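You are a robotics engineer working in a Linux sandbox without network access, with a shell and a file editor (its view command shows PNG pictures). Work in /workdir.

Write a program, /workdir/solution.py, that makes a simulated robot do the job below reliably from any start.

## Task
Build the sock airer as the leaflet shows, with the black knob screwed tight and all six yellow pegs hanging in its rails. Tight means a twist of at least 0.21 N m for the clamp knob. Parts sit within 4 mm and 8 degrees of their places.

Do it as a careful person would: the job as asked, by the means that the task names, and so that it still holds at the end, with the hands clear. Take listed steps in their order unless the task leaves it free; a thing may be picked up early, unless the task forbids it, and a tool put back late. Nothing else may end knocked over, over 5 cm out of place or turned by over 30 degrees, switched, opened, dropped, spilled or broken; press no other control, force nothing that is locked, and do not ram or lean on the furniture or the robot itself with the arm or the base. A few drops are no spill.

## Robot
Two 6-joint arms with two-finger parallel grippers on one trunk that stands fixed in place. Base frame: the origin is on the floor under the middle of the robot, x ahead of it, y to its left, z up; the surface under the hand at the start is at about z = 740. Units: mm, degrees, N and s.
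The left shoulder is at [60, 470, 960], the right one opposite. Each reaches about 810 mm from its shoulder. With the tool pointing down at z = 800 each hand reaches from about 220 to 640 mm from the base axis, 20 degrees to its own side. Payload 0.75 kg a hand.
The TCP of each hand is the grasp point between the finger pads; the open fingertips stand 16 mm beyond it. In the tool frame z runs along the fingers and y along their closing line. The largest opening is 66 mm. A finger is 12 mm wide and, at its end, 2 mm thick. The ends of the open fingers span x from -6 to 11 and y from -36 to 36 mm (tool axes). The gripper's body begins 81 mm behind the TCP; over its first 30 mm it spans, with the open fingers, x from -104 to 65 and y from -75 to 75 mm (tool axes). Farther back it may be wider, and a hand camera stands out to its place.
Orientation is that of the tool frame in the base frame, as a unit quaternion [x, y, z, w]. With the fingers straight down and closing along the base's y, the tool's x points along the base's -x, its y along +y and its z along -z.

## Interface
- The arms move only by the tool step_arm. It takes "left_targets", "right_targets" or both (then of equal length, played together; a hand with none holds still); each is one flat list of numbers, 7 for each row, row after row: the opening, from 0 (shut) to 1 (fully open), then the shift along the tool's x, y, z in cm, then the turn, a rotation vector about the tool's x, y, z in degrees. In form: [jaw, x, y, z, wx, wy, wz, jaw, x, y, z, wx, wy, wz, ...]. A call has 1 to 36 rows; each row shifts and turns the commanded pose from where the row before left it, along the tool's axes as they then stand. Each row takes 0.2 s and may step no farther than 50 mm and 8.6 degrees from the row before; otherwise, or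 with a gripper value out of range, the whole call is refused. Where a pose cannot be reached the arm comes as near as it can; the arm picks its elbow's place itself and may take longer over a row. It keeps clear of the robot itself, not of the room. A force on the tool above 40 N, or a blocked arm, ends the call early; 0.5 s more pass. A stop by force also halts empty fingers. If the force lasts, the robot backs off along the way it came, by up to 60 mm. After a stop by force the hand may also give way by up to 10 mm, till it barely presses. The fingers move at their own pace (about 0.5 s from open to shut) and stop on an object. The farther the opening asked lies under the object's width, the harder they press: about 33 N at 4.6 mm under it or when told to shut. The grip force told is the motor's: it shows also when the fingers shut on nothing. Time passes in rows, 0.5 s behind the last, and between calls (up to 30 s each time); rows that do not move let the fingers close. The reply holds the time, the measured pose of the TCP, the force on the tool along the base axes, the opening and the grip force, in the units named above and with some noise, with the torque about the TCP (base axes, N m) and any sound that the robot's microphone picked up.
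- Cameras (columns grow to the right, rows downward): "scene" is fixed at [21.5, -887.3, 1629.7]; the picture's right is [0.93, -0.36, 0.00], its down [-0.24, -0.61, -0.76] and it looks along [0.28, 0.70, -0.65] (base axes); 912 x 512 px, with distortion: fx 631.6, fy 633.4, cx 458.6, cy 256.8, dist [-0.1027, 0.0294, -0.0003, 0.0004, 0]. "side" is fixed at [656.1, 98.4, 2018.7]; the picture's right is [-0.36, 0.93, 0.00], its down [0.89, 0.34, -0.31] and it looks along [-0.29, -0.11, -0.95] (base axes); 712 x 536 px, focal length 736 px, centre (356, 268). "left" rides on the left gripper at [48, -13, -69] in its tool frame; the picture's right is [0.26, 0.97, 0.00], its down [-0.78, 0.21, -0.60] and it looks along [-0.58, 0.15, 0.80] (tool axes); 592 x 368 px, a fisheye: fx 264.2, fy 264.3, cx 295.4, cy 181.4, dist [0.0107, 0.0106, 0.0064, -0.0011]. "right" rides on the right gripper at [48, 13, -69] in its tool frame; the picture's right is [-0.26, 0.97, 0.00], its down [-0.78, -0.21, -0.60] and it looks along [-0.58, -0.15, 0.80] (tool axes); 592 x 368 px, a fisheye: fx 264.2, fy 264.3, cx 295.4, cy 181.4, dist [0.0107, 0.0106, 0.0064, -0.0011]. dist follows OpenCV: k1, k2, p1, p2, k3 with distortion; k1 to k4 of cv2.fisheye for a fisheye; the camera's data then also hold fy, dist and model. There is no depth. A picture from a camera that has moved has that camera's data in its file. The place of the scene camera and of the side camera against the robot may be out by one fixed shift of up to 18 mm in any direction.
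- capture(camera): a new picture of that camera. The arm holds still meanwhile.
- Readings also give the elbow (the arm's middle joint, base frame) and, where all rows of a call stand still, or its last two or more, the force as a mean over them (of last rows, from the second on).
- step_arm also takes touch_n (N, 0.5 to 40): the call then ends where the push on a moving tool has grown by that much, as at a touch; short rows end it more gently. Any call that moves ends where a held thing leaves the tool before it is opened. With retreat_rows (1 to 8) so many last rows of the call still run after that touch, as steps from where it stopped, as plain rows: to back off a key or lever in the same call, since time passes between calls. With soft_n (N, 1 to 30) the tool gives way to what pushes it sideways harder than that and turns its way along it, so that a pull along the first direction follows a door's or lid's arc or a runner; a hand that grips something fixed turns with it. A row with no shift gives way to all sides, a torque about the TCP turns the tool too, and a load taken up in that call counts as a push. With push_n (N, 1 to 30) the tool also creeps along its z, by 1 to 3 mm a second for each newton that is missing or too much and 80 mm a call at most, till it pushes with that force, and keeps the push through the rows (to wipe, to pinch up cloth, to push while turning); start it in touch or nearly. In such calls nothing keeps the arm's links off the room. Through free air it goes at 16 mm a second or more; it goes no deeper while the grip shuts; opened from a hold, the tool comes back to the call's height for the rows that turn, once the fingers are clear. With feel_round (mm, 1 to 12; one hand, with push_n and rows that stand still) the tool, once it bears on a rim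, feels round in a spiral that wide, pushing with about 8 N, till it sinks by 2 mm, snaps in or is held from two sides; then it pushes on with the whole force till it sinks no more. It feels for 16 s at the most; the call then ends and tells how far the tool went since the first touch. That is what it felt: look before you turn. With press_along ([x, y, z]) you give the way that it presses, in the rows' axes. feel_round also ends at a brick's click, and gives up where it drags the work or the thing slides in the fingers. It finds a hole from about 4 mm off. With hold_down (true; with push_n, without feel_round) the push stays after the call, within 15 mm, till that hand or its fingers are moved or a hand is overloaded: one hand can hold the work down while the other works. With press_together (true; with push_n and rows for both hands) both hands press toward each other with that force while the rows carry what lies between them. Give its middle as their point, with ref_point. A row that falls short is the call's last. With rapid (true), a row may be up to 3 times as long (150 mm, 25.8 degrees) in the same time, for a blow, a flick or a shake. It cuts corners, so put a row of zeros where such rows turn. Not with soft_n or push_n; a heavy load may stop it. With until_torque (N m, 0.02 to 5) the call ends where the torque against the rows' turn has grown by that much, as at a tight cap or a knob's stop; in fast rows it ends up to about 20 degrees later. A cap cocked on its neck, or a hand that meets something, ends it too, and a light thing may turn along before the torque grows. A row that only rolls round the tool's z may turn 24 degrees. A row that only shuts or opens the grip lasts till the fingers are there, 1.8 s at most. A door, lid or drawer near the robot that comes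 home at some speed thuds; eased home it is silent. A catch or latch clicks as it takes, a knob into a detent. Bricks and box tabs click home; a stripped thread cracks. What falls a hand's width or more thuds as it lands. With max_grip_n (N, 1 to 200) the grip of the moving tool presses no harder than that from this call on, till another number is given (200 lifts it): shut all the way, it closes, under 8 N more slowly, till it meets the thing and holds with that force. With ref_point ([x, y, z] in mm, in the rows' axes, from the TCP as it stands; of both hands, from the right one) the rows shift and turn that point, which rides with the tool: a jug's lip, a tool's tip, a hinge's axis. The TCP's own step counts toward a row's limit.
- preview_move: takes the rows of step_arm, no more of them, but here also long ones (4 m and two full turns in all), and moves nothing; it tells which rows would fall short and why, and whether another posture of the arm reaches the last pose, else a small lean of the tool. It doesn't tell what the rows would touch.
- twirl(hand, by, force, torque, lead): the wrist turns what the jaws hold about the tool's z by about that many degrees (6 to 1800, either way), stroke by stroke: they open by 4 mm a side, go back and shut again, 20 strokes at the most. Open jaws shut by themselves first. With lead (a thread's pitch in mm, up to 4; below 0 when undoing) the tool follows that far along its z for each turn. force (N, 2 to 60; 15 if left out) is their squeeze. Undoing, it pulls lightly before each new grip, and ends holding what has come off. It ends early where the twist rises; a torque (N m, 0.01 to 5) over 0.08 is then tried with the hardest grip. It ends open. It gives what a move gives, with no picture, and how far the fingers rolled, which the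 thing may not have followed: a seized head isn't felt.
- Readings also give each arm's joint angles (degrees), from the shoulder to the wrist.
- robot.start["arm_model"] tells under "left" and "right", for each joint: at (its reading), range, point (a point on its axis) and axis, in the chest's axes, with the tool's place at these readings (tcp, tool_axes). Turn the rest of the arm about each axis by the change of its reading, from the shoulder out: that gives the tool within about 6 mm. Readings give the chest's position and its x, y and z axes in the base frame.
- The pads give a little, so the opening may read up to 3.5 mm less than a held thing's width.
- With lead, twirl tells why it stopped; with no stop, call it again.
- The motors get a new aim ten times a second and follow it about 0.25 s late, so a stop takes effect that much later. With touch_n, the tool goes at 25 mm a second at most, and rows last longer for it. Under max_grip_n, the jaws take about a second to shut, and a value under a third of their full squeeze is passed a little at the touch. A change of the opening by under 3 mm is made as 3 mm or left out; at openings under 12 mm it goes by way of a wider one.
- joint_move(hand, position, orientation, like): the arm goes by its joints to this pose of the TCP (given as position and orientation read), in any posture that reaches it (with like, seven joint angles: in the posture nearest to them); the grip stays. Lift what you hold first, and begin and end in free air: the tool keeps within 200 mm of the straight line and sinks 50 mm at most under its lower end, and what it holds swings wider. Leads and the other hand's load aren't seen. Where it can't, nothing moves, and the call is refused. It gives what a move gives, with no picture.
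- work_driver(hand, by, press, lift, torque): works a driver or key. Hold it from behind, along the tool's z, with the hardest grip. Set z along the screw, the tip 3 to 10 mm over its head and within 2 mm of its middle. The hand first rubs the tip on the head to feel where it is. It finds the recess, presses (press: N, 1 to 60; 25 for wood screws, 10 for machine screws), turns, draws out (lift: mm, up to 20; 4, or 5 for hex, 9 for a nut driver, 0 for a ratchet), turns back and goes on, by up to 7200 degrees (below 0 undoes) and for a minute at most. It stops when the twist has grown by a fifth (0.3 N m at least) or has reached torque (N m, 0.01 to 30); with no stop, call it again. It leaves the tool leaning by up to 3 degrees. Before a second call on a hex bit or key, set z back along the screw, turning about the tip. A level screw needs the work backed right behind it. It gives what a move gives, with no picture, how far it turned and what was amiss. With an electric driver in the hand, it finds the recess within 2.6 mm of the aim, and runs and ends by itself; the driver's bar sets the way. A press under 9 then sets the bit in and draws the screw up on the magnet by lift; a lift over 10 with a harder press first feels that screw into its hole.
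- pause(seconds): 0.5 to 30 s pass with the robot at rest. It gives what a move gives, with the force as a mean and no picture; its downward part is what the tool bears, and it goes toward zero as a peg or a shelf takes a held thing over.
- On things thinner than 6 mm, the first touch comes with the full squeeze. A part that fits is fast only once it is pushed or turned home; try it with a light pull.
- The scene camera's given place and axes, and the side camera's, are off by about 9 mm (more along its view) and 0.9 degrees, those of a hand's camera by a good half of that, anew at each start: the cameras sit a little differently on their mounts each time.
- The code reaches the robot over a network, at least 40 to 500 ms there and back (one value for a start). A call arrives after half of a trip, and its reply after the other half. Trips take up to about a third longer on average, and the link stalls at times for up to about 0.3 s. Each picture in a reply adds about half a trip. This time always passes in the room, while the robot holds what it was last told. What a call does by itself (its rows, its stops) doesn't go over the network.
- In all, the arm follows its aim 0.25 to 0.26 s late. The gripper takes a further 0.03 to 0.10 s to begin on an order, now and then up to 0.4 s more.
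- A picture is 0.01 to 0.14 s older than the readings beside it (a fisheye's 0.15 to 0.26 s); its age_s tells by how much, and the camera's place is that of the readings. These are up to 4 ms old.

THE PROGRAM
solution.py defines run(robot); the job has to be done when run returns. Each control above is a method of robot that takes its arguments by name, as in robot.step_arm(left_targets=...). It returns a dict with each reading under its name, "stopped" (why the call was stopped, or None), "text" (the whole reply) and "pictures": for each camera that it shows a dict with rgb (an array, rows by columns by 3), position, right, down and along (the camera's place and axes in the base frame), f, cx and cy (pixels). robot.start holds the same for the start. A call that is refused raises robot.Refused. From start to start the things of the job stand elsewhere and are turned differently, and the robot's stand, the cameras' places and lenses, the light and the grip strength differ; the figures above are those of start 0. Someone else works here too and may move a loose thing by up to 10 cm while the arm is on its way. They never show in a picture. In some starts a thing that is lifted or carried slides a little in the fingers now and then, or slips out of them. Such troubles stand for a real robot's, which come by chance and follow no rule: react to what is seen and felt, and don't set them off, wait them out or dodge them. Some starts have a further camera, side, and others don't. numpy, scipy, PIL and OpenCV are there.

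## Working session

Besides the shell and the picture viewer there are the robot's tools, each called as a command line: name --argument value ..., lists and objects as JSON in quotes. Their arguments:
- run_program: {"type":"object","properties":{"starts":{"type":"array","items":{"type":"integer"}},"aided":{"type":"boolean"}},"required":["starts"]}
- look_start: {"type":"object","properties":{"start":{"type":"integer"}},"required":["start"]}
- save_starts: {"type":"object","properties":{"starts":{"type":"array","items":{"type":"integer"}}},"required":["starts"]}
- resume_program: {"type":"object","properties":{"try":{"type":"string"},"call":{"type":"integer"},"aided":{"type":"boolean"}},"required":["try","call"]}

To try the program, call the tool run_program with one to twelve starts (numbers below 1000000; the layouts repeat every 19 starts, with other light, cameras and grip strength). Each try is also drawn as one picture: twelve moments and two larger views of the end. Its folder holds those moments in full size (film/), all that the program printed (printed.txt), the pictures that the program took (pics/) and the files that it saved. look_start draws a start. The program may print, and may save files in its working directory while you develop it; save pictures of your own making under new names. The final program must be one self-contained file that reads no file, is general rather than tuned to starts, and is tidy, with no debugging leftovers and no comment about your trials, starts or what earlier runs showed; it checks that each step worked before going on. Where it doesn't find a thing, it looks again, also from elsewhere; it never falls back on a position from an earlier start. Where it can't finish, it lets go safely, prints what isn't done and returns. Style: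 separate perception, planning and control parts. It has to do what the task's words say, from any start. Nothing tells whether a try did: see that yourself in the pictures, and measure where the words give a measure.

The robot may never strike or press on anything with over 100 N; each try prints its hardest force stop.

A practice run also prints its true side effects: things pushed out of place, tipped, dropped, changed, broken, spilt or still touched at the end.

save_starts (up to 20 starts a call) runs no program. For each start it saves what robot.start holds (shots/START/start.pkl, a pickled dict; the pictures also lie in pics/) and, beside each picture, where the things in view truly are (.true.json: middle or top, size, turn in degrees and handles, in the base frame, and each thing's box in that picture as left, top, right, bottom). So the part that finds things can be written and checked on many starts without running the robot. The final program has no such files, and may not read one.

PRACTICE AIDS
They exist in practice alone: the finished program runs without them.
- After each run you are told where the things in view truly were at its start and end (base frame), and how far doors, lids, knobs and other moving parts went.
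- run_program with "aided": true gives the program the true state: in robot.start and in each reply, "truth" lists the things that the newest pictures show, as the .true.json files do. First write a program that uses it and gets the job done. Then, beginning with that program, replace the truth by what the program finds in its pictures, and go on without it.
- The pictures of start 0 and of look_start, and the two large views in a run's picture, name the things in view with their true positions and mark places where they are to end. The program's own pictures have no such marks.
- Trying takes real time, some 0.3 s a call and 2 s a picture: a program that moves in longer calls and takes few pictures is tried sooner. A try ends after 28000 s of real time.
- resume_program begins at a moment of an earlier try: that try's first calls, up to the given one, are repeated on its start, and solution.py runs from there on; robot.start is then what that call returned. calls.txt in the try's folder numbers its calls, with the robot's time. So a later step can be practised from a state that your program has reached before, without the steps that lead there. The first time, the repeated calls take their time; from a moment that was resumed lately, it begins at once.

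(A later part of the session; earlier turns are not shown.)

```bash
cd /workdir; wc -l src/*.py dev/*.py; df -h /workdir | tail -1
```

```text
   169 src/a_geometry.py
   287 src/b_models.py
   258 src/c_vision.py
   265 src/d_finding.py
    94 src/d_watching.py
   167 src/e_planning.py
    52 src/e_world.py
   228 src/f_grasps.py
   160 src/g_control.py
   143 src/h_skills.py
   182 src/i_seating.py
   268 src/j_job.py
    56 dev/bundle0.py
    11 dev/ex10.py
    22 dev/ex12.py
    13 dev/ex13.py
    26 dev/ex14.py
    28 dev/ex15.py
    35 dev/ex16.py
    36 dev/ex17.py
    19 dev/ex18.py
    42 dev/ex19.py
    38 dev/ex2.py
    19 dev/ex20.py
    42 dev/ex3.py
    11 dev/ex4.py
    32 dev/ex6.py
    38 dev/ex8.py
    43 dev/ex9.py
    17 dev/exA.py
    10 dev/exB.py
    60 dev/exlib.py
    25 dev/fing0.py
    66 dev/fing1.py
    85 dev/fing2.py
    54 dev/fit0.py
    42 dev/kin0.py
    21 dev/layouts.py
    60 dev/lib.py
     6 dev/logs.py
    55 dev/rec.py
     4 dev/show.py
    44 dev/sim.py
    43 dev/survey_pick.py
    10 dev/t1.py
    14 dev/t10.py
     7 dev/t11.py
    17 dev/t12.py
    18 dev/t13.py
    14 dev/t14.py
    11 dev/t15.py
    13 dev/t16.py
    10 dev/t17.py
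    14 dev/t18.py
    13 dev/t2.py
    14 dev/t3.py
    17 dev/t4.py
    14 dev/t5.py
    14 dev/t6.py
    11 dev/t7.py
    12 dev/t8.py
    10 dev/t9.py
   123 dev/vis0.py
  3732 total
/dev/vda        252G  3.2G   78G   4% /
```

```bash
cd /workdir; cat src/a_geometry.py src/b_models.py
```

```text
"""Builds the sock airer with two arms, guided by the two hand cameras.

Parts of this file: geometry and kinematics, models of the things, perception, planning,
control, and the job itself. Lengths are in mm, angles in degrees, poses are 4 x 4 matrices.
"""
import collections
import functools
import heapq
import itertools

import cv2
import numpy as np
from scipy import ndimage
from scipy.optimize import linear_sum_assignment
from scipy.spatial.transform import Rotation

# ======================================================================================
# Geometry and kinematics
# ======================================================================================

X, Y, Z = np.eye(3)
TABLE_Z = 740.0
SIDES = ("left", "right")


def shift(x=0.0, y=0.0, z=0.0):
    """Pure translation; the arguments may be arrays."""
    x, y, z = np.broadcast_arrays(x, y, z)
    pose = np.tile(np.eye(4), x.shape + (1, 1))
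    pose[..., :3, 3] = np.stack([x, y, z], -1)
    return pose


def turn(axis, degrees):
    """Pure rotation about "x", "y" or "z"; the angle may be an array."""
    angle = np.radians(degrees)
    i, j = {"x": (1, 2), "y": (2, 0), "z": (0, 1)}[axis]
    pose = np.tile(np.eye(4), np.shape(angle) + (1, 1))
    pose[..., i, i] = pose[..., j, j] = np.cos(angle)
    pose[..., j, i] = np.sin(angle)
    pose[..., i, j] = -np.sin(angle)
    return pose


def pose_of(rotation, position):
    pose = np.eye(4)
    pose[:3, :3], pose[:3, 3] = rotation, position
    return pose


def inverse(pose):
    result = np.zeros_like(pose)
    result[..., :3, :3] = np.swapaxes(pose[..., :3, :3], -1, -2)
    result[..., :3, 3:] = -result[..., :3, :3] @ pose[..., :3, 3:]
    result[..., 3, 3] = 1.0
    return result


def carry(pose, points):
    """Points (n x 3) as seen from outside the frame or frames `pose`."""
    return points @ np.swapaxes(pose[..., :3, :3], -1, -2) + pose[..., None, :3, 3]


def from_twist(twist):
    """Pose from a shift and a rotation vector."""
    return pose_of(Rotation.from_rotvec(twist[3:], degrees=True).as_matrix(), twist[:3])


def to_twist(pose):
    rotation = Rotation.from_matrix(pose[..., :3, :3]).as_rotvec(degrees=True)
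    return np.concatenate([pose[..., :3, 3], rotation], -1)


def adjoint(pose):
    """Matrix that turns a twist in the frame `pose` into the same twist in the outer frame."""
    rotation = pose[:3, :3]
    lever = np.radians(np.cross(pose[:3, 3], rotation.T).T)
    return np.block([[rotation, lever], [np.zeros((3, 3)), rotation]])


def length(vectors):
    return np.linalg.norm(vectors, axis=-1)


def unit(vectors):
    return vectors / (length(vectors)[..., None] + 1e-12)


def angle_between(a, b):
    return np.degrees(np.arccos(np.clip((unit(a) * unit(b)).sum(-1), -1, 1)))


def gap(a, b):
    """Distance and angle between two poses."""
    twist = to_twist(inverse(a) @ b)
    return length(twist[..., :3]), length(twist[..., 3:])


POINTING_DOWN = turn("y", 180)
SHOULDERS = {"left": np.array([60.0, 470.0, 960.0]), "right": np.array([60.0, -470.0, 960.0])}
MIRROR = np.array([-1, 1, 1, -1, 1, -1])
UPPER_ARM = (59.55, 300.0)
FOREARM = 300.0
WRIST_TO_TCP = 199.7
JOINT_LOW = np.array([-150.0, -70.0, 24.0, -120.0, 18.0, -168.0])
JOINT_HIGH = np.array([150.0, 66.0, 150.0, 120.0, 110.0, 168.0])


def link_frames(shoulder, joints):
    """Frames of the elbow, the wrist and the tool for joint angles (... x 6)."""
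    q = np.moveaxis(np.asarray(joints, float), -1, 0)
    elbow = (shift(*shoulder) @ turn("z", q[0]) @ turn("y", q[1])
             @ shift(UPPER_ARM[0], 0, UPPER_ARM[1]) @ turn("y", q[2] - 90))
    wrist = elbow @ shift(FOREARM) @ turn("x", q[3]) @ turn("y", q[4])
    return elbow, wrist, wrist @ turn("x", q[5]) @ shift(WRIST_TO_TCP) @ turn("y", 90)


def solve_joints(shoulder, tool):
    """Joint angles for tool poses, elbow up and wrist bent down; NaN where out of reach."""
    wrist = tool[..., :3, 3] - WRIST_TO_TCP * tool[..., :3, 2] - shoulder
    reach, upper = length(wrist), np.hypot(*UPPER_ARM)
    crook = np.degrees(np.arctan2(*UPPER_ARM))
    with np.errstate(invalid="ignore"):
        at_shoulder = np.arccos((upper ** 2 + reach ** 2 - FOREARM ** 2) / (2 * upper * reach))
        at_elbow = np.arccos((upper ** 2 + FOREARM ** 2 - reach ** 2) / (2 * upper * FOREARM))
    waist = np.degrees(np.arctan2(wrist[..., 1], wrist[..., 0]))
    lean = np.degrees(np.arctan2(length(wrist[..., :2]), wrist[..., 2]) - at_shoulder) - crook
    bend = 180 - np.degrees(at_elbow) + crook
    m = turn("y", 90 - lean - bend) @ turn("z", -waist) @ tool @ turn("y", -90)
    hand = np.degrees([np.arctan2(m[..., 1, 0], -m[..., 2, 0]),
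                       np.arccos(np.clip(m[..., 0, 0], -1, 1)),
                       np.arctan2(m[..., 0, 1], m[..., 0, 2])])
    return np.stack([waist, lean, bend, *hand], -1)


def joint_margin(joints):
    """Degrees to the nearest end of the working range; negative outside of it."""
    margin = np.minimum(joints - JOINT_LOW, JOINT_HIGH - joints).min(-1)
    return np.nan_to_num(margin, nan=-99.0)


class ArmModel:
    """Where an arm's tool and camera truly are for given joint readings.

    `errors` holds the joints' offsets (6), the shift of the shoulder (3) and the shift and
    turn of the camera on its mount (6).
    """

    def __init__(self, side):
        self.side = side
        self.errors = np.zeros(15)
        s = 1.0 if side == "left" else -1.0
        axes = np.array([[0.256 * s, 0.967, 0], [-0.776, 0.205 * s, -0.596], [-0.576, 0.153 * s, 0.803]])
        self.nominal_mount = pose_of(Rotation.from_matrix(axes.T).as_matrix(), [47.9, -12.7 * s, -69.0])

    def frames(self, joints):
        return link_frames(SHOULDERS[self.side] + self.errors[6:9], joints + self.errors[:6])

    def tool(self, joints):
        return self.frames(joints)[2]

    def mount(self):
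        return self.nominal_mount @ from_twist(self.errors[9:])

    def camera(self, joints):
        return self.tool(joints) @ self.mount()

    def joints(self, tool):
        return solve_joints(SHOULDERS[self.side] + self.errors[6:9], tool) - self.errors[:6]


# ======================================================================================
# Models of the things
# ======================================================================================

class Shape:
    """A thing's solids (boxes and upright drums) and sample points along its edges.

    Each edge sample has a direction and the normals of the two faces that meet there.
    """

    def __init__(self, colour, step=4.0):
        self.colour, self.step = colour, step
        self.solids = []
        self.edges = np.zeros((0, 4, 3))
        self.hollow = np.zeros(0, bool)

    def _add(self, points, direction, first, second, hollow=False):
        samples = np.stack(np.broadcast_arrays(points, direction, first, second), 1)
        self.edges = np.concatenate([self.edges, samples])
        self.hollow = np.concatenate([self.hollow, np.full(len(samples), hollow)])

    def line(self, a, b, first, second, hollow=False, step=None):
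        a, b = np.array(a, float), np.array(b, float)
        count = max(2, round(length(b - a) / (step or self.step)))
        along = (np.arange(count)[:, None] + 1) / (count + 1)
        self._add(a + (b - a) * along, unit(b - a), first, second, hollow)

    def rim(self, centre, hx, hy, facing, hollow=False, corner=0.0):
        """A level rectangle on a face that looks up (facing 1) or down (-1)."""
        out, step = (-1, 2.0) if hollow else (1, None)
        for s in (1, -1):
            for along, across in (((hx - corner) * X, s * hy * Y), ((hy - corner) * Y, s * hx * X)):
                self.line(centre + across - along, centre + across + along,
                          facing * Z, out * unit(across), hollow, step)

    def ring(self, radius, z, facing, hollow=False):
        angles = np.linspace(0, 2 * np.pi, max(16, round(6.3 * radius / self.step)), endpoint=False)
        out = np.stack([np.cos(angles), np.sin(angles), 0 * angles], 1)
        self._add(out * radius + z * Z, np.cross(Z, out), facing * Z, -out if hollow else out, hollow)

    def uprights(self, hx, hy, z0, z1, x=0.0):
        for sx, sy in itertools.product((1, -1), repeat=2):
            self.line([x + sx * hx, sy * hy, z0], [x + sx * hx, sy * hy, z1], sx * X, sy * Y)

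    def solid(self, hx, hy, z0, z1, x=0.0, is_round=False):
        self.solids.append((np.array([x, 0, (z0 + z1) / 2]), np.array([hx, hy, (z1 - z0) / 2]), is_round))

    def box(self, hx, hy, z0, z1, x=0.0, corner=0.0):
        self.solid(hx, hy, z0, z1, x)
        self.rim(np.array([x, 0, z1]), hx, hy, 1, corner=corner)
        self.rim(np.array([x, 0, z0]), hx, hy, -1, corner=corner)
        if corner < 4:
            self.uprights(hx - 0.2 * corner, hy - 0.2 * corner, z0, z1, x)

    def drum(self, radius, z0, z1):
        self.solid(radius, radius, z0, z1, is_round=True)
        self.ring(radius, z1, 1)
        self.ring(radius, z0, -1)

    def slot(self, x, y, hx, hy, z0, z1):
        """A rectangular hole through the thing."""
        self.rim(np.array([x, y, z1]), hx, hy, 1, hollow=True)
        self.rim(np.array([x, y, z0]), hx, hy, -1, hollow=True)

    def corners(self):
        signs = np.array(list(itertools.product((-1, 1), repeat=3)))
        return np.concatenate([centre + half * signs for centre, half, _ in self.solids])

    def middle(self):
        return (self.corners.min(0) + self.corners.max(0)) / 2

    def radius(self):
        return length(self.corners - self.middle).max()

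    def distance(self, points):
        """Signed distance of points, given in the shape's frame, from its surface."""
        nearest = np.full(points.shape[:-1], np.inf)
        for centre, half, is_round in self.solids:
            beyond = np.abs(points - centre) - half
            if is_round:
                beyond[..., 0], beyond[..., 1] = length((points - centre)[..., :2]) - half[0], -np.inf
            nearest = np.minimum(nearest, length(np.maximum(beyond, 0)) + np.minimum(beyond.max(-1), 0))
        return nearest

    def cloud(self, step, low, high):
        """Points of a regular grid whose distance from the surface lies between two bounds."""
        reach = np.floor((self.corners.max(0) - self.middle + max(high, 0)) / step)
        grid = np.stack(np.meshgrid(*(np.arange(-n, n + 1) * step for n in reach)), -1).reshape(-1, 3) + self.middle
        distance = self.distance(grid)
        return grid[(distance >= low) & (distance <= high)]

    def outline_from(self, eye):
        """Edge samples, with the sides of the drums as they appear from `eye`."""
        sides = Shape(self.colour, self.step / 2)
        for centre, half, is_round in self.solids:
            distance = length(eye[:2] - centre[:2])
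            if is_round and half[2] > 8 and distance > 1.5 * half[0]:
                towards = unit((eye - centre) * [1, 1, 0])
                cosine = half[0] / distance
                for s in (1, -1):
                    out = cosine * towards + s * np.sqrt(1 - cosine ** 2) * np.cross(Z, towards)
                    foot = centre + out * half[0]
                    sides.line(foot - Z * half[2], foot + Z * half[2], towards, -towards)
        return np.concatenate([self.edges, sides.edges]), np.concatenate([self.hollow, sides.hollow])


BASE_RADIUS, PLATE_TOP, SOCKET_TOP, POST_SEAT = 70.0, 14.0, 50.0, 16.0
POST_SHOULDER, SPIGOT_TOP, STUD_TOP = 150.0, 180.0, 202.0
HUB_HEIGHT, RAIL_HEIGHT, DISC_HEIGHT, KNOB_HEIGHT, PEG_STEM = 12.0, 18.0, 10.0, 22.0, 50.0
PEG_HOLES = {"white rail": (-112.3, -62.2, 62.2, 112.3), "red rail": (-85.2, 85.2)}


def rail_shape(name, colour, half_length, bridge):
    rail = Shape(colour)
    arm = (half_length - 13.2) / 2
    for s in (1, -1):
        rail.box(arm, 12.45, 0, RAIL_HEIGHT, x=s * (13.2 + arm))
        for z, facing in zip(bridge, (-Z, Z)):
            rail.line([-13, s * 12.45, z], [13, s * 12.45, z], facing, s * Y)
    rail.solid(13.2, 12.45, *bridge)
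    rail.slot(0, 0, 6.2, 6.2, *bridge)
    for x in PEG_HOLES[name]:
        rail.slot(x, 0, 6.4, 5.4, 0, RAIL_HEIGHT)
    return rail


def make_shapes():
    base = Shape("plain", 5.0)
    base.drum(BASE_RADIUS - 0.5, 1.9, PLATE_TOP)
    base.solid(16, 16, PLATE_TOP, SOCKET_TOP)
    base.rim(SOCKET_TOP * Z, 16, 16, 1, corner=2)
    base.rim(SOCKET_TOP * Z, 9.2, 9.2, 1, hollow=True)
    base.uprights(15.7, 15.7, 16, SOCKET_TOP - 2)

    post = Shape("plain", 3.0)
    post.box(8.9, 8.9, 0, POST_SHOULDER + 0.3)
    post.solid(5.9, 5.9, POST_SHOULDER, SPIGOT_TOP)
    post.uprights(5.9, 5.9, POST_SHOULDER, SPIGOT_TOP - 2)
    post.rim((SPIGOT_TOP - 1.7) * Z, 5.9, 5.9, 1)
    post.solid(4, 4, SPIGOT_TOP, STUD_TOP, is_round=True)
    post.ring(3.8, STUD_TOP, 1)

    hub = Shape("blue")
    hub.box(27, 27, 0, HUB_HEIGHT, corner=6)
    hub.slot(0, 0, 6.15, 6.15, 0, HUB_HEIGHT)

    disc = Shape("blue", 3.0)
    disc.drum(24.7, 0, DISC_HEIGHT)
    disc.ring(4.7, DISC_HEIGHT, 1, hollow=True)
    disc.ring(4.7, 0, -1, hollow=True)

    knob = Shape("black", 2.5)
    knob.drum(15.2, 0, KNOB_HEIGHT)

    peg = Shape("yellow", 2.5)
    peg.solid(5.9, 4.95, 0, PEG_STEM)
    peg.uprights(5.9, 4.95, 0, PEG_STEM)
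    peg.rim(0 * Z, 5.9, 4.95, -1)
    peg.box(9.95, 9, PEG_STEM, 64.3, corner=2)

    post_block = Shape("wood", 5.0)
    post_block.box(35, 35, 0, 40, corner=2)

    peg_block = Shape("wood", 6.0)
    peg_block.box(72, 48, 0, 36, corner=2)
    for x, y in itertools.product((-52, 0, 52), (-28, 28)):
        peg_block.rim(np.array([x, y, 36]), 6.5, 6.5, 1, hollow=True)

    cover = Shape("clear")
    cover.drum(27.5, 0, 106)

    return {"base": base, "post": post, "hub": hub, "disc": disc, "knob": knob, "peg": peg,
            "white rail": rail_shape("white rail", "plain", 127.2, (0, 9)),
            "red rail": rail_shape("red rail", "red", 100.0, (9, RAIL_HEIGHT)),
            "post block": post_block, "peg block": peg_block, "cover": cover}


SHAPES = make_shapes()
ON_SIDE, ON_END, UPSIDE_DOWN = turn("x", 90), turn("y", 90), turn("x", 180)
WAYS_TO_REST = {
    "post": [np.eye(4), ON_SIDE],
    "hub": [np.eye(4), ON_SIDE],
    "white rail": [np.eye(4), ON_SIDE, UPSIDE_DOWN],
    "red rail": [np.eye(4), ON_SIDE, UPSIDE_DOWN],
    "disc": [np.eye(4), ON_SIDE],
    "knob": [np.eye(4), ON_SIDE],
    "peg": [np.eye(4), turn("x", 85.4), turn("y", 85.4), UPSIDE_DOWN],
}
TURN_SYMMETRY = {"base": 4, "post": 4, "hub": 4, "post block": 4, "disc": 24, "knob": 24, "cover": 24}


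def resting_poses(kind):
    """The ways a thing can rest on the table, with its middle over the origin."""
    shape, poses = SHAPES[kind], []
    for attitude in WAYS_TO_REST.get(kind, [np.eye(4)]):
        x, y, _ = carry(attitude, shape.middle[None])[0]
        lowest = carry(attitude, shape.edges[:, 0])[:, 2].min() - (1.9 if kind == "base" else 0)
        poses.append(shift(-x, -y, TABLE_Z - lowest) @ attitude)
    return poses


def symmetries(kind):
    """The turns about its own axis that leave a thing looking the same."""
    return turn("z", np.arange(0, 360, 360 / TURN_SYMMETRY.get(kind, 2)))


class Thing:
    """One thing in the room, with its pose in the base frame.

    Where it cannot be gripped squarely, the closing fingers are left to turn it by `skew`.
    """

    def __init__(self, kind, pose):
        self.kind, self.shape, self.pose, self.skew = kind, SHAPES[kind], pose, 0

    def pose_in_grip(self):
        return shift(*self.middle()) @ turn("z", self.skew) @ shift(*-self.middle()) @ self.pose

    def middle(self):
        return carry(self.pose, self.shape.middle[None])[0]

    def lowest(self):
        return carry(self.pose, self.shape.edges[:, 0])[:, 2].min()

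    def hulls(self):
        """For each solid, points whose convex hull is that solid."""
        for centre, half, is_round in self.shape.solids:
            flat = carry(turn("z", np.arange(0, 360, 30)), X[None])[:, 0] if is_round else [X + Y, X - Y, Y - X, -X - Y]
            yield carry(self.pose, centre + half * np.concatenate([np.array(flat) + Z, np.array(flat) - Z]))

    def distance(self, points):
        return self.shape.distance((points - self.pose[:3, 3]) @ self.pose[:3, :3])


def make_airer():
    """The parts in the leaflet's order, placed in the frame of the airer's base."""
    hub = POST_SEAT + POST_SHOULDER
    rails = {"white rail": shift(z=hub + HUB_HEIGHT), "red rail": shift(z=hub + HUB_HEIGHT) @ turn("z", 90)}
    disc = hub + HUB_HEIGHT + RAIL_HEIGHT
    stack = {"base": np.eye(4), "post": shift(z=POST_SEAT), "hub": shift(z=hub), **rails,
             "disc": shift(z=disc), "knob": shift(z=disc + DISC_HEIGHT)}
    pegs = [Thing("peg", pose @ shift(x, 0, RAIL_HEIGHT - PEG_STEM)) for name, pose in rails.items() for x in PEG_HOLES[name]]
    return [Thing(kind, pose) for kind, pose in stack.items()] + pegs


AIRER = make_airer()
KIT = [part.kind for part in AIRER]
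POST, KNOB = KIT.index("post"), KIT.index("knob")
HOLDERS = [None, 0, 1, 1, 1, 1, 1, 3, 3, 3, 3, 4, 4]
PAD = np.array([3.8, 0.0, 11.0])
SQUARE, ROUND = np.arange(0, 360, 90), np.arange(0, 360, 15)


def within_holder(index):
    """The pose of a part of the airer in the frame of the part that takes it."""
    return inverse(AIRER[HOLDERS[index]].pose) @ AIRER[index].pose


def finger_section(z, opening, inner, outer):
    """Corners of a cut through the finger on the tool's +y side."""
    back = 16 - z
    return [[x, opening / 2 + y, z] for x in (-1.5 - 0.352 * back, 9 + 0.2 * back) for y in (inner, outer)]


def finger_hulls(opening):
    """Convex pieces that together cover both fingers, in the tool frame."""
    blade = finger_section(16, opening, 0, 2) + finger_section(-35, opening, 4.8, 24)
    root = finger_section(-35, opening, 4, 38) + finger_section(-67, opening, 7, 38)
    return [np.array(piece) * [1, s, 1] for piece in (blade, root) for s in (1, -1)]


def finger_outline(opening, eye):
    """Points and directions of the fingers' edges that stand out as seen from `eye`."""
    edges = Shape("black", 2.0)
    for s in (1, -1):
        tip, knuckle = (np.array(finger_section(z, opening, 0.095 * (16 - z), 2 + 0.433 * (16 - z))) * [1, s, 1]
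                        for z in (12, -18))
        edges.line(tip[3], knuckle[3], Z, Z)
        if opening > 25 and opening / 2 - s * eye[1] > 12:
            edges.line(tip[0], tip[0] + 1.55 * (knuckle[0] - tip[0]), Z, Z)
            edges.line([-1, s * opening / 2, 16], [7, s * opening / 2, 16], Z, Z, step=1.3)
    return edges.edges[:, 0], edges.edges[:, 1]
```

```bash
cd /workdir; cat src/c_vision.py src/d_watching.py
```

```text
# ======================================================================================
# Perception: pictures, and fitting the things' edges to them
# ======================================================================================

class View:
    """One picture of a hand camera, with the joint readings and the opening at that moment."""

    def __init__(self, picture, model, joints, opening):
        self.image = picture["rgb"].astype(np.float32)
        self.focal = np.array([picture["f"], picture["fy"]])
        self.centre = np.array([picture["cx"], picture["cy"]])
        self.lens = np.array(picture["dist"])
        self.model, self.joints, self.opening = model, joints, opening
        self.place()
        self.mask_fingers()

    def place(self, correction=(0, 0, 0, 0, 0, 0)):
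        """Puts the camera where the arm's model has it, apart from a small correction."""
        self.camera = self.model.camera(self.joints) @ from_twist(np.array(correction, float))
        self.tool = self.camera @ inverse(self.model.mount())

    def mask_fingers(self):
        """Marks the pixels that show the fingers or lie outside the lens's circle."""
        rim = np.ones(self.image.shape[:2], np.uint8)
        cv2.circle(rim, tuple(int(c) for c in self.centre), 287, 0, -1)
        rim[:4] = rim[-4:] = rim[:, :4] = rim[:, -4:] = 1
        self.hidden = (rim > 0) | self.covered_by(carry(self.tool, hull) for hull in finger_hulls(self.opening))

    def covered_by(self, hulls):
        """The pixels in or next to the outlines of convex sets of points."""
        mask = np.zeros(self.image.shape[:2], np.uint8)
        steps = np.linspace(0, 1, 8, endpoint=False)[:, None]
        for hull in hulls:
            points = carry(inverse(self.camera), hull)
            if points[:, 2].max() > 2:
                points[:, 2] = np.maximum(points[:, 2], 2)
                flat = (points[:, :2] / points[:, 2:]).astype(np.float32)
                corners = unit(points[cv2.convexHull(flat, returnPoints=False)[:, 0]])
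                border = corners[:, None] * (1 - steps) + np.roll(corners, -1, 0)[:, None] * steps
                cv2.fillPoly(mask, [np.round(self.pixels(border.reshape(-1, 3))).astype(np.int32)], 1)
        return cv2.dilate(mask, np.ones((7, 7), np.uint8)) > 0

    def _stretch(self, angle):
        k, square = self.lens.astype(angle.dtype), angle * angle
        return 1 + square * (k[0] + square * (k[1] + square * (k[2] + square * k[3])))

    def pixels(self, points):
        """Pixels of points given in the camera's frame."""
        radius = np.hypot(points[..., 0], points[..., 1]) + 1e-6
        angle = np.arctan2(radius, points[..., 2])
        return points[..., :2] * (angle * self._stretch(angle) / radius)[..., None] * self.focal + self.centre

    def project(self, points):
        return self.pixels(carry(inverse(self.camera), points))

    def rays(self, pixels):
        """Directions, in the camera's frame, that belong to pixels."""
        flat = (pixels - self.centre) / self.focal
        angle = radius = length(flat) + 1e-9
        for _ in range(6):
            angle = radius / self._stretch(angle)
        return np.concatenate([flat * (np.sin(angle) / radius)[..., None], np.cos(angle)[..., None]], -1)

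    def cells(self, pixels):
        """Row and column indices of pixels; those outside fall on the hidden border."""
        height, width = self.hidden.shape
        cells = np.clip(pixels + 0.5, 0, [width - 1, height - 1]).astype(int)
        return cells[..., 1], cells[..., 0]

    def contrast_across(self, pixels, normals, reach):
        """Colour contrast along short lines across an edge: offsets, and one row for each line."""
        offsets = np.arange(-reach - 1, reach + 1.01, 0.5)
        lines = pixels[:, None] + normals[:, None] * offsets[:, None]
        colours = 0
        for side in (-1, 0, 1):
            at = (lines + side * normals[:, None, ::-1] * [1, -1]).astype(np.float32)
            colours += cv2.remap(self.image, at, None, cv2.INTER_CUBIC, borderMode=cv2.BORDER_REPLICATE) / 3
        change = length(colours[:, 4:] - colours[:, :-4])
        return offsets[2:-2], change / (colours[:, 2:-2].mean(-1) + 40) * 160


def blocked(eye, points, thing, margin):
    """Which of the points the thing, grown by `margin`, hides from `eye`."""
    eye, points = carry(inverse(thing.pose), eye[None])[0], carry(inverse(thing.pose), points)
    way = points - eye + 1e-9
    hit = np.zeros(len(points), bool)
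    for centre, half, is_round in thing.shape.solids:
        ends = (centre - eye + np.array([[[-1]], [[1]]]) * (half + margin)) / way
        enter, leave = ends.min(0).max(1), ends.max(0).min(1)
        if is_round:
            a, b = (way[:, :2] ** 2).sum(1), way[:, :2] @ (eye - centre)[:2]
            root = np.sqrt(np.maximum(b * b - a * (length((eye - centre)[:2]) ** 2 - (half[0] + margin) ** 2), 0))
            enter, leave = np.maximum(enter, (-b - root) / a), np.minimum(leave, (-b + root) / a)
        hit |= (enter < leave) & (enter < 1) & (leave > 0)
    return hit


class EdgeSamples:
    """Points on model edges as one view should show them, and where it does show edges."""

    def __init__(self, view, frame, points, directions, spacing):
        self.view, self.points = view, points
        local = carry(frame, points)
        self.pixels = view.pixels(local)
        tangents = (view.pixels(carry(frame, points + 0.1 * directions)) - self.pixels) / 0.1
        self.normals = unit(tangents)[:, ::-1] * [-1, 1]
        self.worth = np.minimum(length(tangents) * spacing / 3, 1)
        self.weights = self.worth

    @classmethod
    def of(cls, view, thing, others):
        """The edges of the thing that neither it, the fingers nor the other things hide."""
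        eye = view.camera[:3, 3]
        own_eye = carry(inverse(thing.pose), eye[None])[0]
        edges, hollow = thing.shape.outline_from(own_eye)
        sight = own_eye - edges[:, 0]
        facing = (unit(sight)[:, None] * edges[:, 2:]).sum(-1)
        thin = (facing.min(1) > 0) & (facing.min(1) < length(sight) / 900)
        keep = np.where(hollow, facing[:, 0] > 0.15, (facing.max(1) > 0.05) & ~thin)
        edges = edges[keep]
        world = carry(thing.pose, edges[:, 0])
        keep = ~view.hidden[view.cells(view.project(world))] & ~blocked(eye, world, thing, -0.6)
        for other in others:
            if other is not thing and keep.any() and may_overlap(eye, thing, other):
                keep &= ~blocked(eye, world + unit(eye - world) * 3, other, 0.8)
        return cls(view, inverse(view.camera) @ thing.pose, edges[keep, 0], edges[keep, 1], thing.shape.step)

    def match(self, spread, share=0.0):
        """Takes for each sample the best edge within some `spread` pixels that has a share of the top contrast."""
        offsets, contrast = self.view.contrast_across(self.pixels, self.normals, max(3, round(2.5 * spread)))
        inner = contrast[:, 1:-1]
        peaks = (inner >= contrast[:, :-2]) & (inner > contrast[:, 2:]) & (inner > np.maximum(9, share * inner.max(1, keepdims=True)))
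        merit = peaks * np.sqrt(inner) * np.exp(-offsets[1:-1] ** 2 / (2 * spread ** 2))
        best, rows = merit.argmax(1) + 1, np.arange(len(merit))
        a, b, c = (contrast[rows, best + k] for k in (-1, 0, 1))
        self.offsets = offsets[best] + 0.25 * (a - c) / np.minimum(a - 2 * b + c, -1e-6)
        self.found = self.pixels + self.normals * self.offsets[:, None]
        self.weights = self.worth * (merit.max(1) > 0) * np.minimum(b / 35, 1)
        return self

    def linearise(self, frame):
        """Misfits in pixels, and their slopes for a twist of the points in their own frame."""
        local = carry(frame, self.points)
        pixels = self.view.pixels(local)
        moved = self.view.pixels(local + 0.01 * frame[:3, :3].T[:, None])
        slopes = ((moved - pixels) * self.normals).sum(-1).T / 0.01
        return pixels, np.hstack([slopes, np.radians(np.cross(self.points, slopes))])

    def equations(self, frame, spread):
        """Robust normal equations for a twist of the points in their own frame."""
        pixels, slopes = self.linearise(frame)
        misfit = ((pixels - self.found) * self.normals).sum(1)
        weighted = slopes * (self.weights / (1 + (2 * misfit / spread) ** 2) / spread ** 2)[:, None]
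        return weighted.T @ slopes, weighted.T @ misfit

    def support(self):
        """How much of the outline the picture bears out, and how much it could."""
        borne_out = np.sqrt(self.weights * self.worth) * np.exp(-self.offsets ** 2 / 0.9)
        return np.array([borne_out.sum(), self.worth.sum()])


def may_overlap(eye, a, b):
    """Whether two things can overlap in a picture taken from `eye`."""
    sights = [thing.middle() - eye for thing in (a, b)]
    sizes = [min(1, thing.shape.radius / length(sight)) for thing, sight in zip((a, b), sights)]
    return angle_between(*sights) < np.degrees(np.arcsin(sizes).sum())


def freedom(thing, frame, spreads):
    """The thing's own twists that stand for one standard deviation along each axis of `frame`."""
    return adjoint(inverse(thing.pose) @ frame) * np.asarray(spreads, float)


def lying_freedom(thing, mm, degrees):
    """Freedom of a thing that rests on the table."""
    return freedom(thing, shift(*thing.middle()), [mm, mm, 0, 0, 0, degrees])


ARM_SPREADS = np.array([1.5, 1.5, 1.5, 3, 3, 3, 8, 8, 10, 3, 3, 6, 0.4, 0.4, 0.4])
VIEW_SPREADS = np.array([0.6, 0.6, 0.6, 0.12, 0.12, 0.12])
STILL = np.zeros(6)


def error_slopes(pose_now, model):
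    """Twists of `pose_now()` for one standard deviation of each of the arm's errors."""
    errors, before, slopes = model.errors, inverse(pose_now()), []
    for nudge in 0.01 * np.diag(ARM_SPREADS):
        model.errors = errors + nudge
        slopes.append(before @ pose_now())
    model.errors = errors
    return to_twist(np.array(slopes)).T / 0.01


def adjust(views, loose, schedule, joined=None, screens=(), view_spreads=VIEW_SPREADS, calibrate=False):
    """Moves things, and the cameras a little, till the things' edges lie on those in the pictures.

    `loose` maps things to their own freedom, `joined` some of them to one that they share, and
    `screens` only hide. `schedule` gives the search widths in pixels. With `calibrate` the arms' errors
    are fitted too, helped by the fingers' outline. Returns the support for each thing.
    """
    models = list(dict.fromkeys(view.model for view in views)) if calibrate else []
    joined, columns, size = joined or {}, {}, 0
    for item in [*views, *loose, *models, "shared"]:
        width = 15 if item in models else 6
        columns[item], size = np.arange(size, size + width), size + width
    x = np.zeros(size)
    for model in models:
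        x[columns[model]] = model.errors / ARM_SPREADS
    first_poses = {thing: thing.pose for thing in loose}
    things = list(loose)

    def settle():
        for model in models:
            model.errors = x[columns[model]] * ARM_SPREADS
        for view in views if view_spreads.any() else ():
            view.place(x[columns[view]] * view_spreads)
        for thing, twists in loose.items():
            together = from_twist(joined[thing] @ x[columns["shared"]]) if thing in joined else np.eye(4)
            thing.pose = first_poses[thing] @ together @ from_twist(twists @ x[columns[thing]])

    def add(samples, frame, spread, *blocks):
        matrix, vector = samples.equations(frame, spread)
        index = np.concatenate([columns[item] for item, _ in blocks])
        slopes = np.hstack([slope for _, slope in blocks])
        normal[np.ix_(index, index)] += slopes.T @ matrix @ slopes
        gradient[index] += slopes.T @ vector

    settle()
    for spread in schedule:
        seen = {(view, thing): EdgeSamples.of(view, thing, [*things, *screens]) for view in views for thing in things}
        seen = {key: samples.match(spread) for key, samples in seen.items() if len(samples.points) > 3}
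        fingers, arm_slopes = {}, {}
        for view in views if calibrate else ():
            view.mask_fingers()
            mount = view.model.mount()
            outline = finger_outline(view.opening, mount[:3, 3])
            fingers[view] = EdgeSamples(view, inverse(mount), *outline, 2.0).match(2 * spread - 1, share=0.7)
            arm_slopes[view] = error_slopes(lambda v=view: v.model.camera(v.joints), view.model)
        for _ in range(2):
            normal, gradient = np.eye(size), x.copy()
            for (view, thing), samples in seen.items():
                frame = inverse(view.camera) @ thing.pose
                from_camera = -adjoint(inverse(frame))
                blocks = [(view, from_camera * view_spreads), (thing, loose[thing])]
                blocks += [("shared", joined[thing])] if thing in joined else []
                blocks += [(view.model, from_camera @ arm_slopes[view])] if calibrate else []
                add(samples, frame, spread, *blocks)
            for view, samples in fingers.items():
                mount = view.model.mount()
                add(samples, inverse(mount), 2 * spread - 1, (view.model, -adjoint(mount) @ np.diag(ARM_SPREADS)[9:]))
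            x -= np.linalg.solve(normal, gradient)
            settle()
    support = {thing: np.array([0.0, 3.0]) for thing in things}
    for (_, thing), samples in seen.items():
        support[thing] += samples.support()
    return {thing: found / possible for thing, (found, possible) in support.items()}


# ======================================================================================
# Perception: taking stock of the table, and close looks at single things
# ======================================================================================

WIDE, NARROW, EXACT = (7, 5, 4, 3, 2, 1.5, 1, 1), (4, 3, 2, 1.5, 1, 1), (2, 1.5, 1)
CLOSE_SPREADS = np.array([1.5, 1.5, 1.2, 0.25, 0.25, 0.25])
SURE, DOUBTFUL = 0.55, 0.33


def still_there(views, things, tower):
    """Those of the things that the pictures show where they were."""
    def support(thing):
        slack = freedom(thing, shift(*thing.middle()), [3, 3, 0, 0, 0, 4])
        return adjust(best_views(views, thing, 6), {thing: slack}, NARROW, screens=things + tower, view_spreads=STILL)[thing]

    supports = [support(thing) for thing in things]
    TRACE("still there", [(thing.kind, round(found, 2)) for thing, found in zip(things, supports)])
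    return [thing for thing, found in zip(things, supports) if found > (0.12 if thing.kind == "cover" else 0.5)]


def settle_all(views, things, tower):
    """Fits the things on the table and the arms' errors together, twice trying the things' other ways to lie."""
    lying = [thing for thing in things if thing.lowest() < TABLE_Z + 8]
    for _ in range(2):
        adjust(views, {thing: lying_freedom(thing, 5, 5) for thing in lying}, (2.5, 1.5, 1, 1), screens=tower, calibrate=True)
        for thing in lying:
            if thing.kind in KIT:
                fit_resting(best_views(views, thing, 6), thing, [other for other in things + tower if other is not thing])


def best_fit(view, thing, guesses, slack, screens=(), schedule=NARROW):
    """Fits a thing from each of some first guesses. Keeps the best pose and returns its support."""
    fits = []
    for rank, pose in enumerate(guesses):
        thing.pose = pose
        support = adjust([view], {thing: slack(thing)}, schedule, screens=screens, view_spreads=STILL)[thing]
        fits.append((support - 0.02 * (rank > 0), thing.pose))
    support, thing.pose = max(fits, key=lambda fit: fit[0])
    return support


def see_loose(view, thing, screens):
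    """Fits a loose thing in a close picture and returns the support."""
    def slack(fitted):
        return freedom(fitted, shift(*fitted.middle()), [4, 4, 0.5, 0.2, 0.2, 8])

    first = thing.pose
    standing_peg = thing.kind == "peg" and abs(first[2, 2]) > 0.9
    support = best_fit(view, thing, first @ turn("z", [0, 90] if standing_peg else [0]), slack, screens, WIDE)
    if support < SURE:
        moved = turn("z", SQUARE + 45)[:, :3, 0] * 7
        turned = first @ turn("z", [30, 60, 120, 150]) if standing_peg else []
        support = best_fit(view, thing, [thing.pose, *(shift(*moved.T) @ first), *turned], slack, screens)
    return support


def see_held(view, load):
    """Fits a thing whose pose is given in the tool frame, hides it in the picture and returns the support."""
    def slack(fitted):
        return freedom(fitted, pad, [1.5, 0.5, 1.5, 0.7, 3, 1])

    pad, held = view.tool @ shift(*PAD), Thing(load.kind, view.tool @ load.pose)
    support = best_fit(view, held, [held.pose], slack)
    if support < SURE:
        slips = [shift(x, 0, z) @ turn("y", tilt) for x, z in ((0, 0), (0, 6), (0, -4), (5, 0), (-5, 0)) for tilt in (0, 7, -7, 15, -15, 25, -25)]
        support = best_fit(view, held, [held.pose, *(pad @ np.array(slips) @ shift(*-PAD) @ load.pose)], slack)
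    before, load.pose = load.pose, inverse(view.tool) @ held.pose
    TRACE("load", load.kind, support, to_twist(inverse(shift(*PAD)) @ load.pose @ inverse(before) @ shift(*PAD)))
    view.hidden |= view.covered_by(held.hulls())
    return support


def see_tower(view, tower, screens, schedule):
    """Fits the camera and the parts built so far. Each may turn about the post, which rocks in its socket."""
    base, *upper = tower.values()
    socket = base.pose @ shift(z=(POST_SEAT + SOCKET_TOP) / 2)
    own = {part: freedom(part, part.pose, [0, 0, 0, 0, 0, 1]) for part in tower.values() if part.kind != "peg"}
    joined = {part: freedom(part, socket, [0, 0, 0, 0.7, 0.7, 1.5]) for part in upper if part in own}
    support = adjust([view], own, schedule, joined, screens, CLOSE_SPREADS)
    for index in tower:
        if KIT[index] == "peg":
            tower[index].pose = tower[HOLDERS[index]].pose @ within_holder(index)
    return support


def see_lift(view, part, seated, highest, screens):
    """How far above the pose `seated` a picture shows a part, and the support for that."""
    def slack(fitted):
        return freedom(fitted, fitted.pose, [0.4, 0.4, 1.5, 0.7, 0.7, 2])

    support = best_fit(view, part, seated @ shift(z=np.arange(0, highest + 5, 4.0)), slack, screens, EXACT)
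    return (inverse(seated) @ part.pose)[2, 3], support
```

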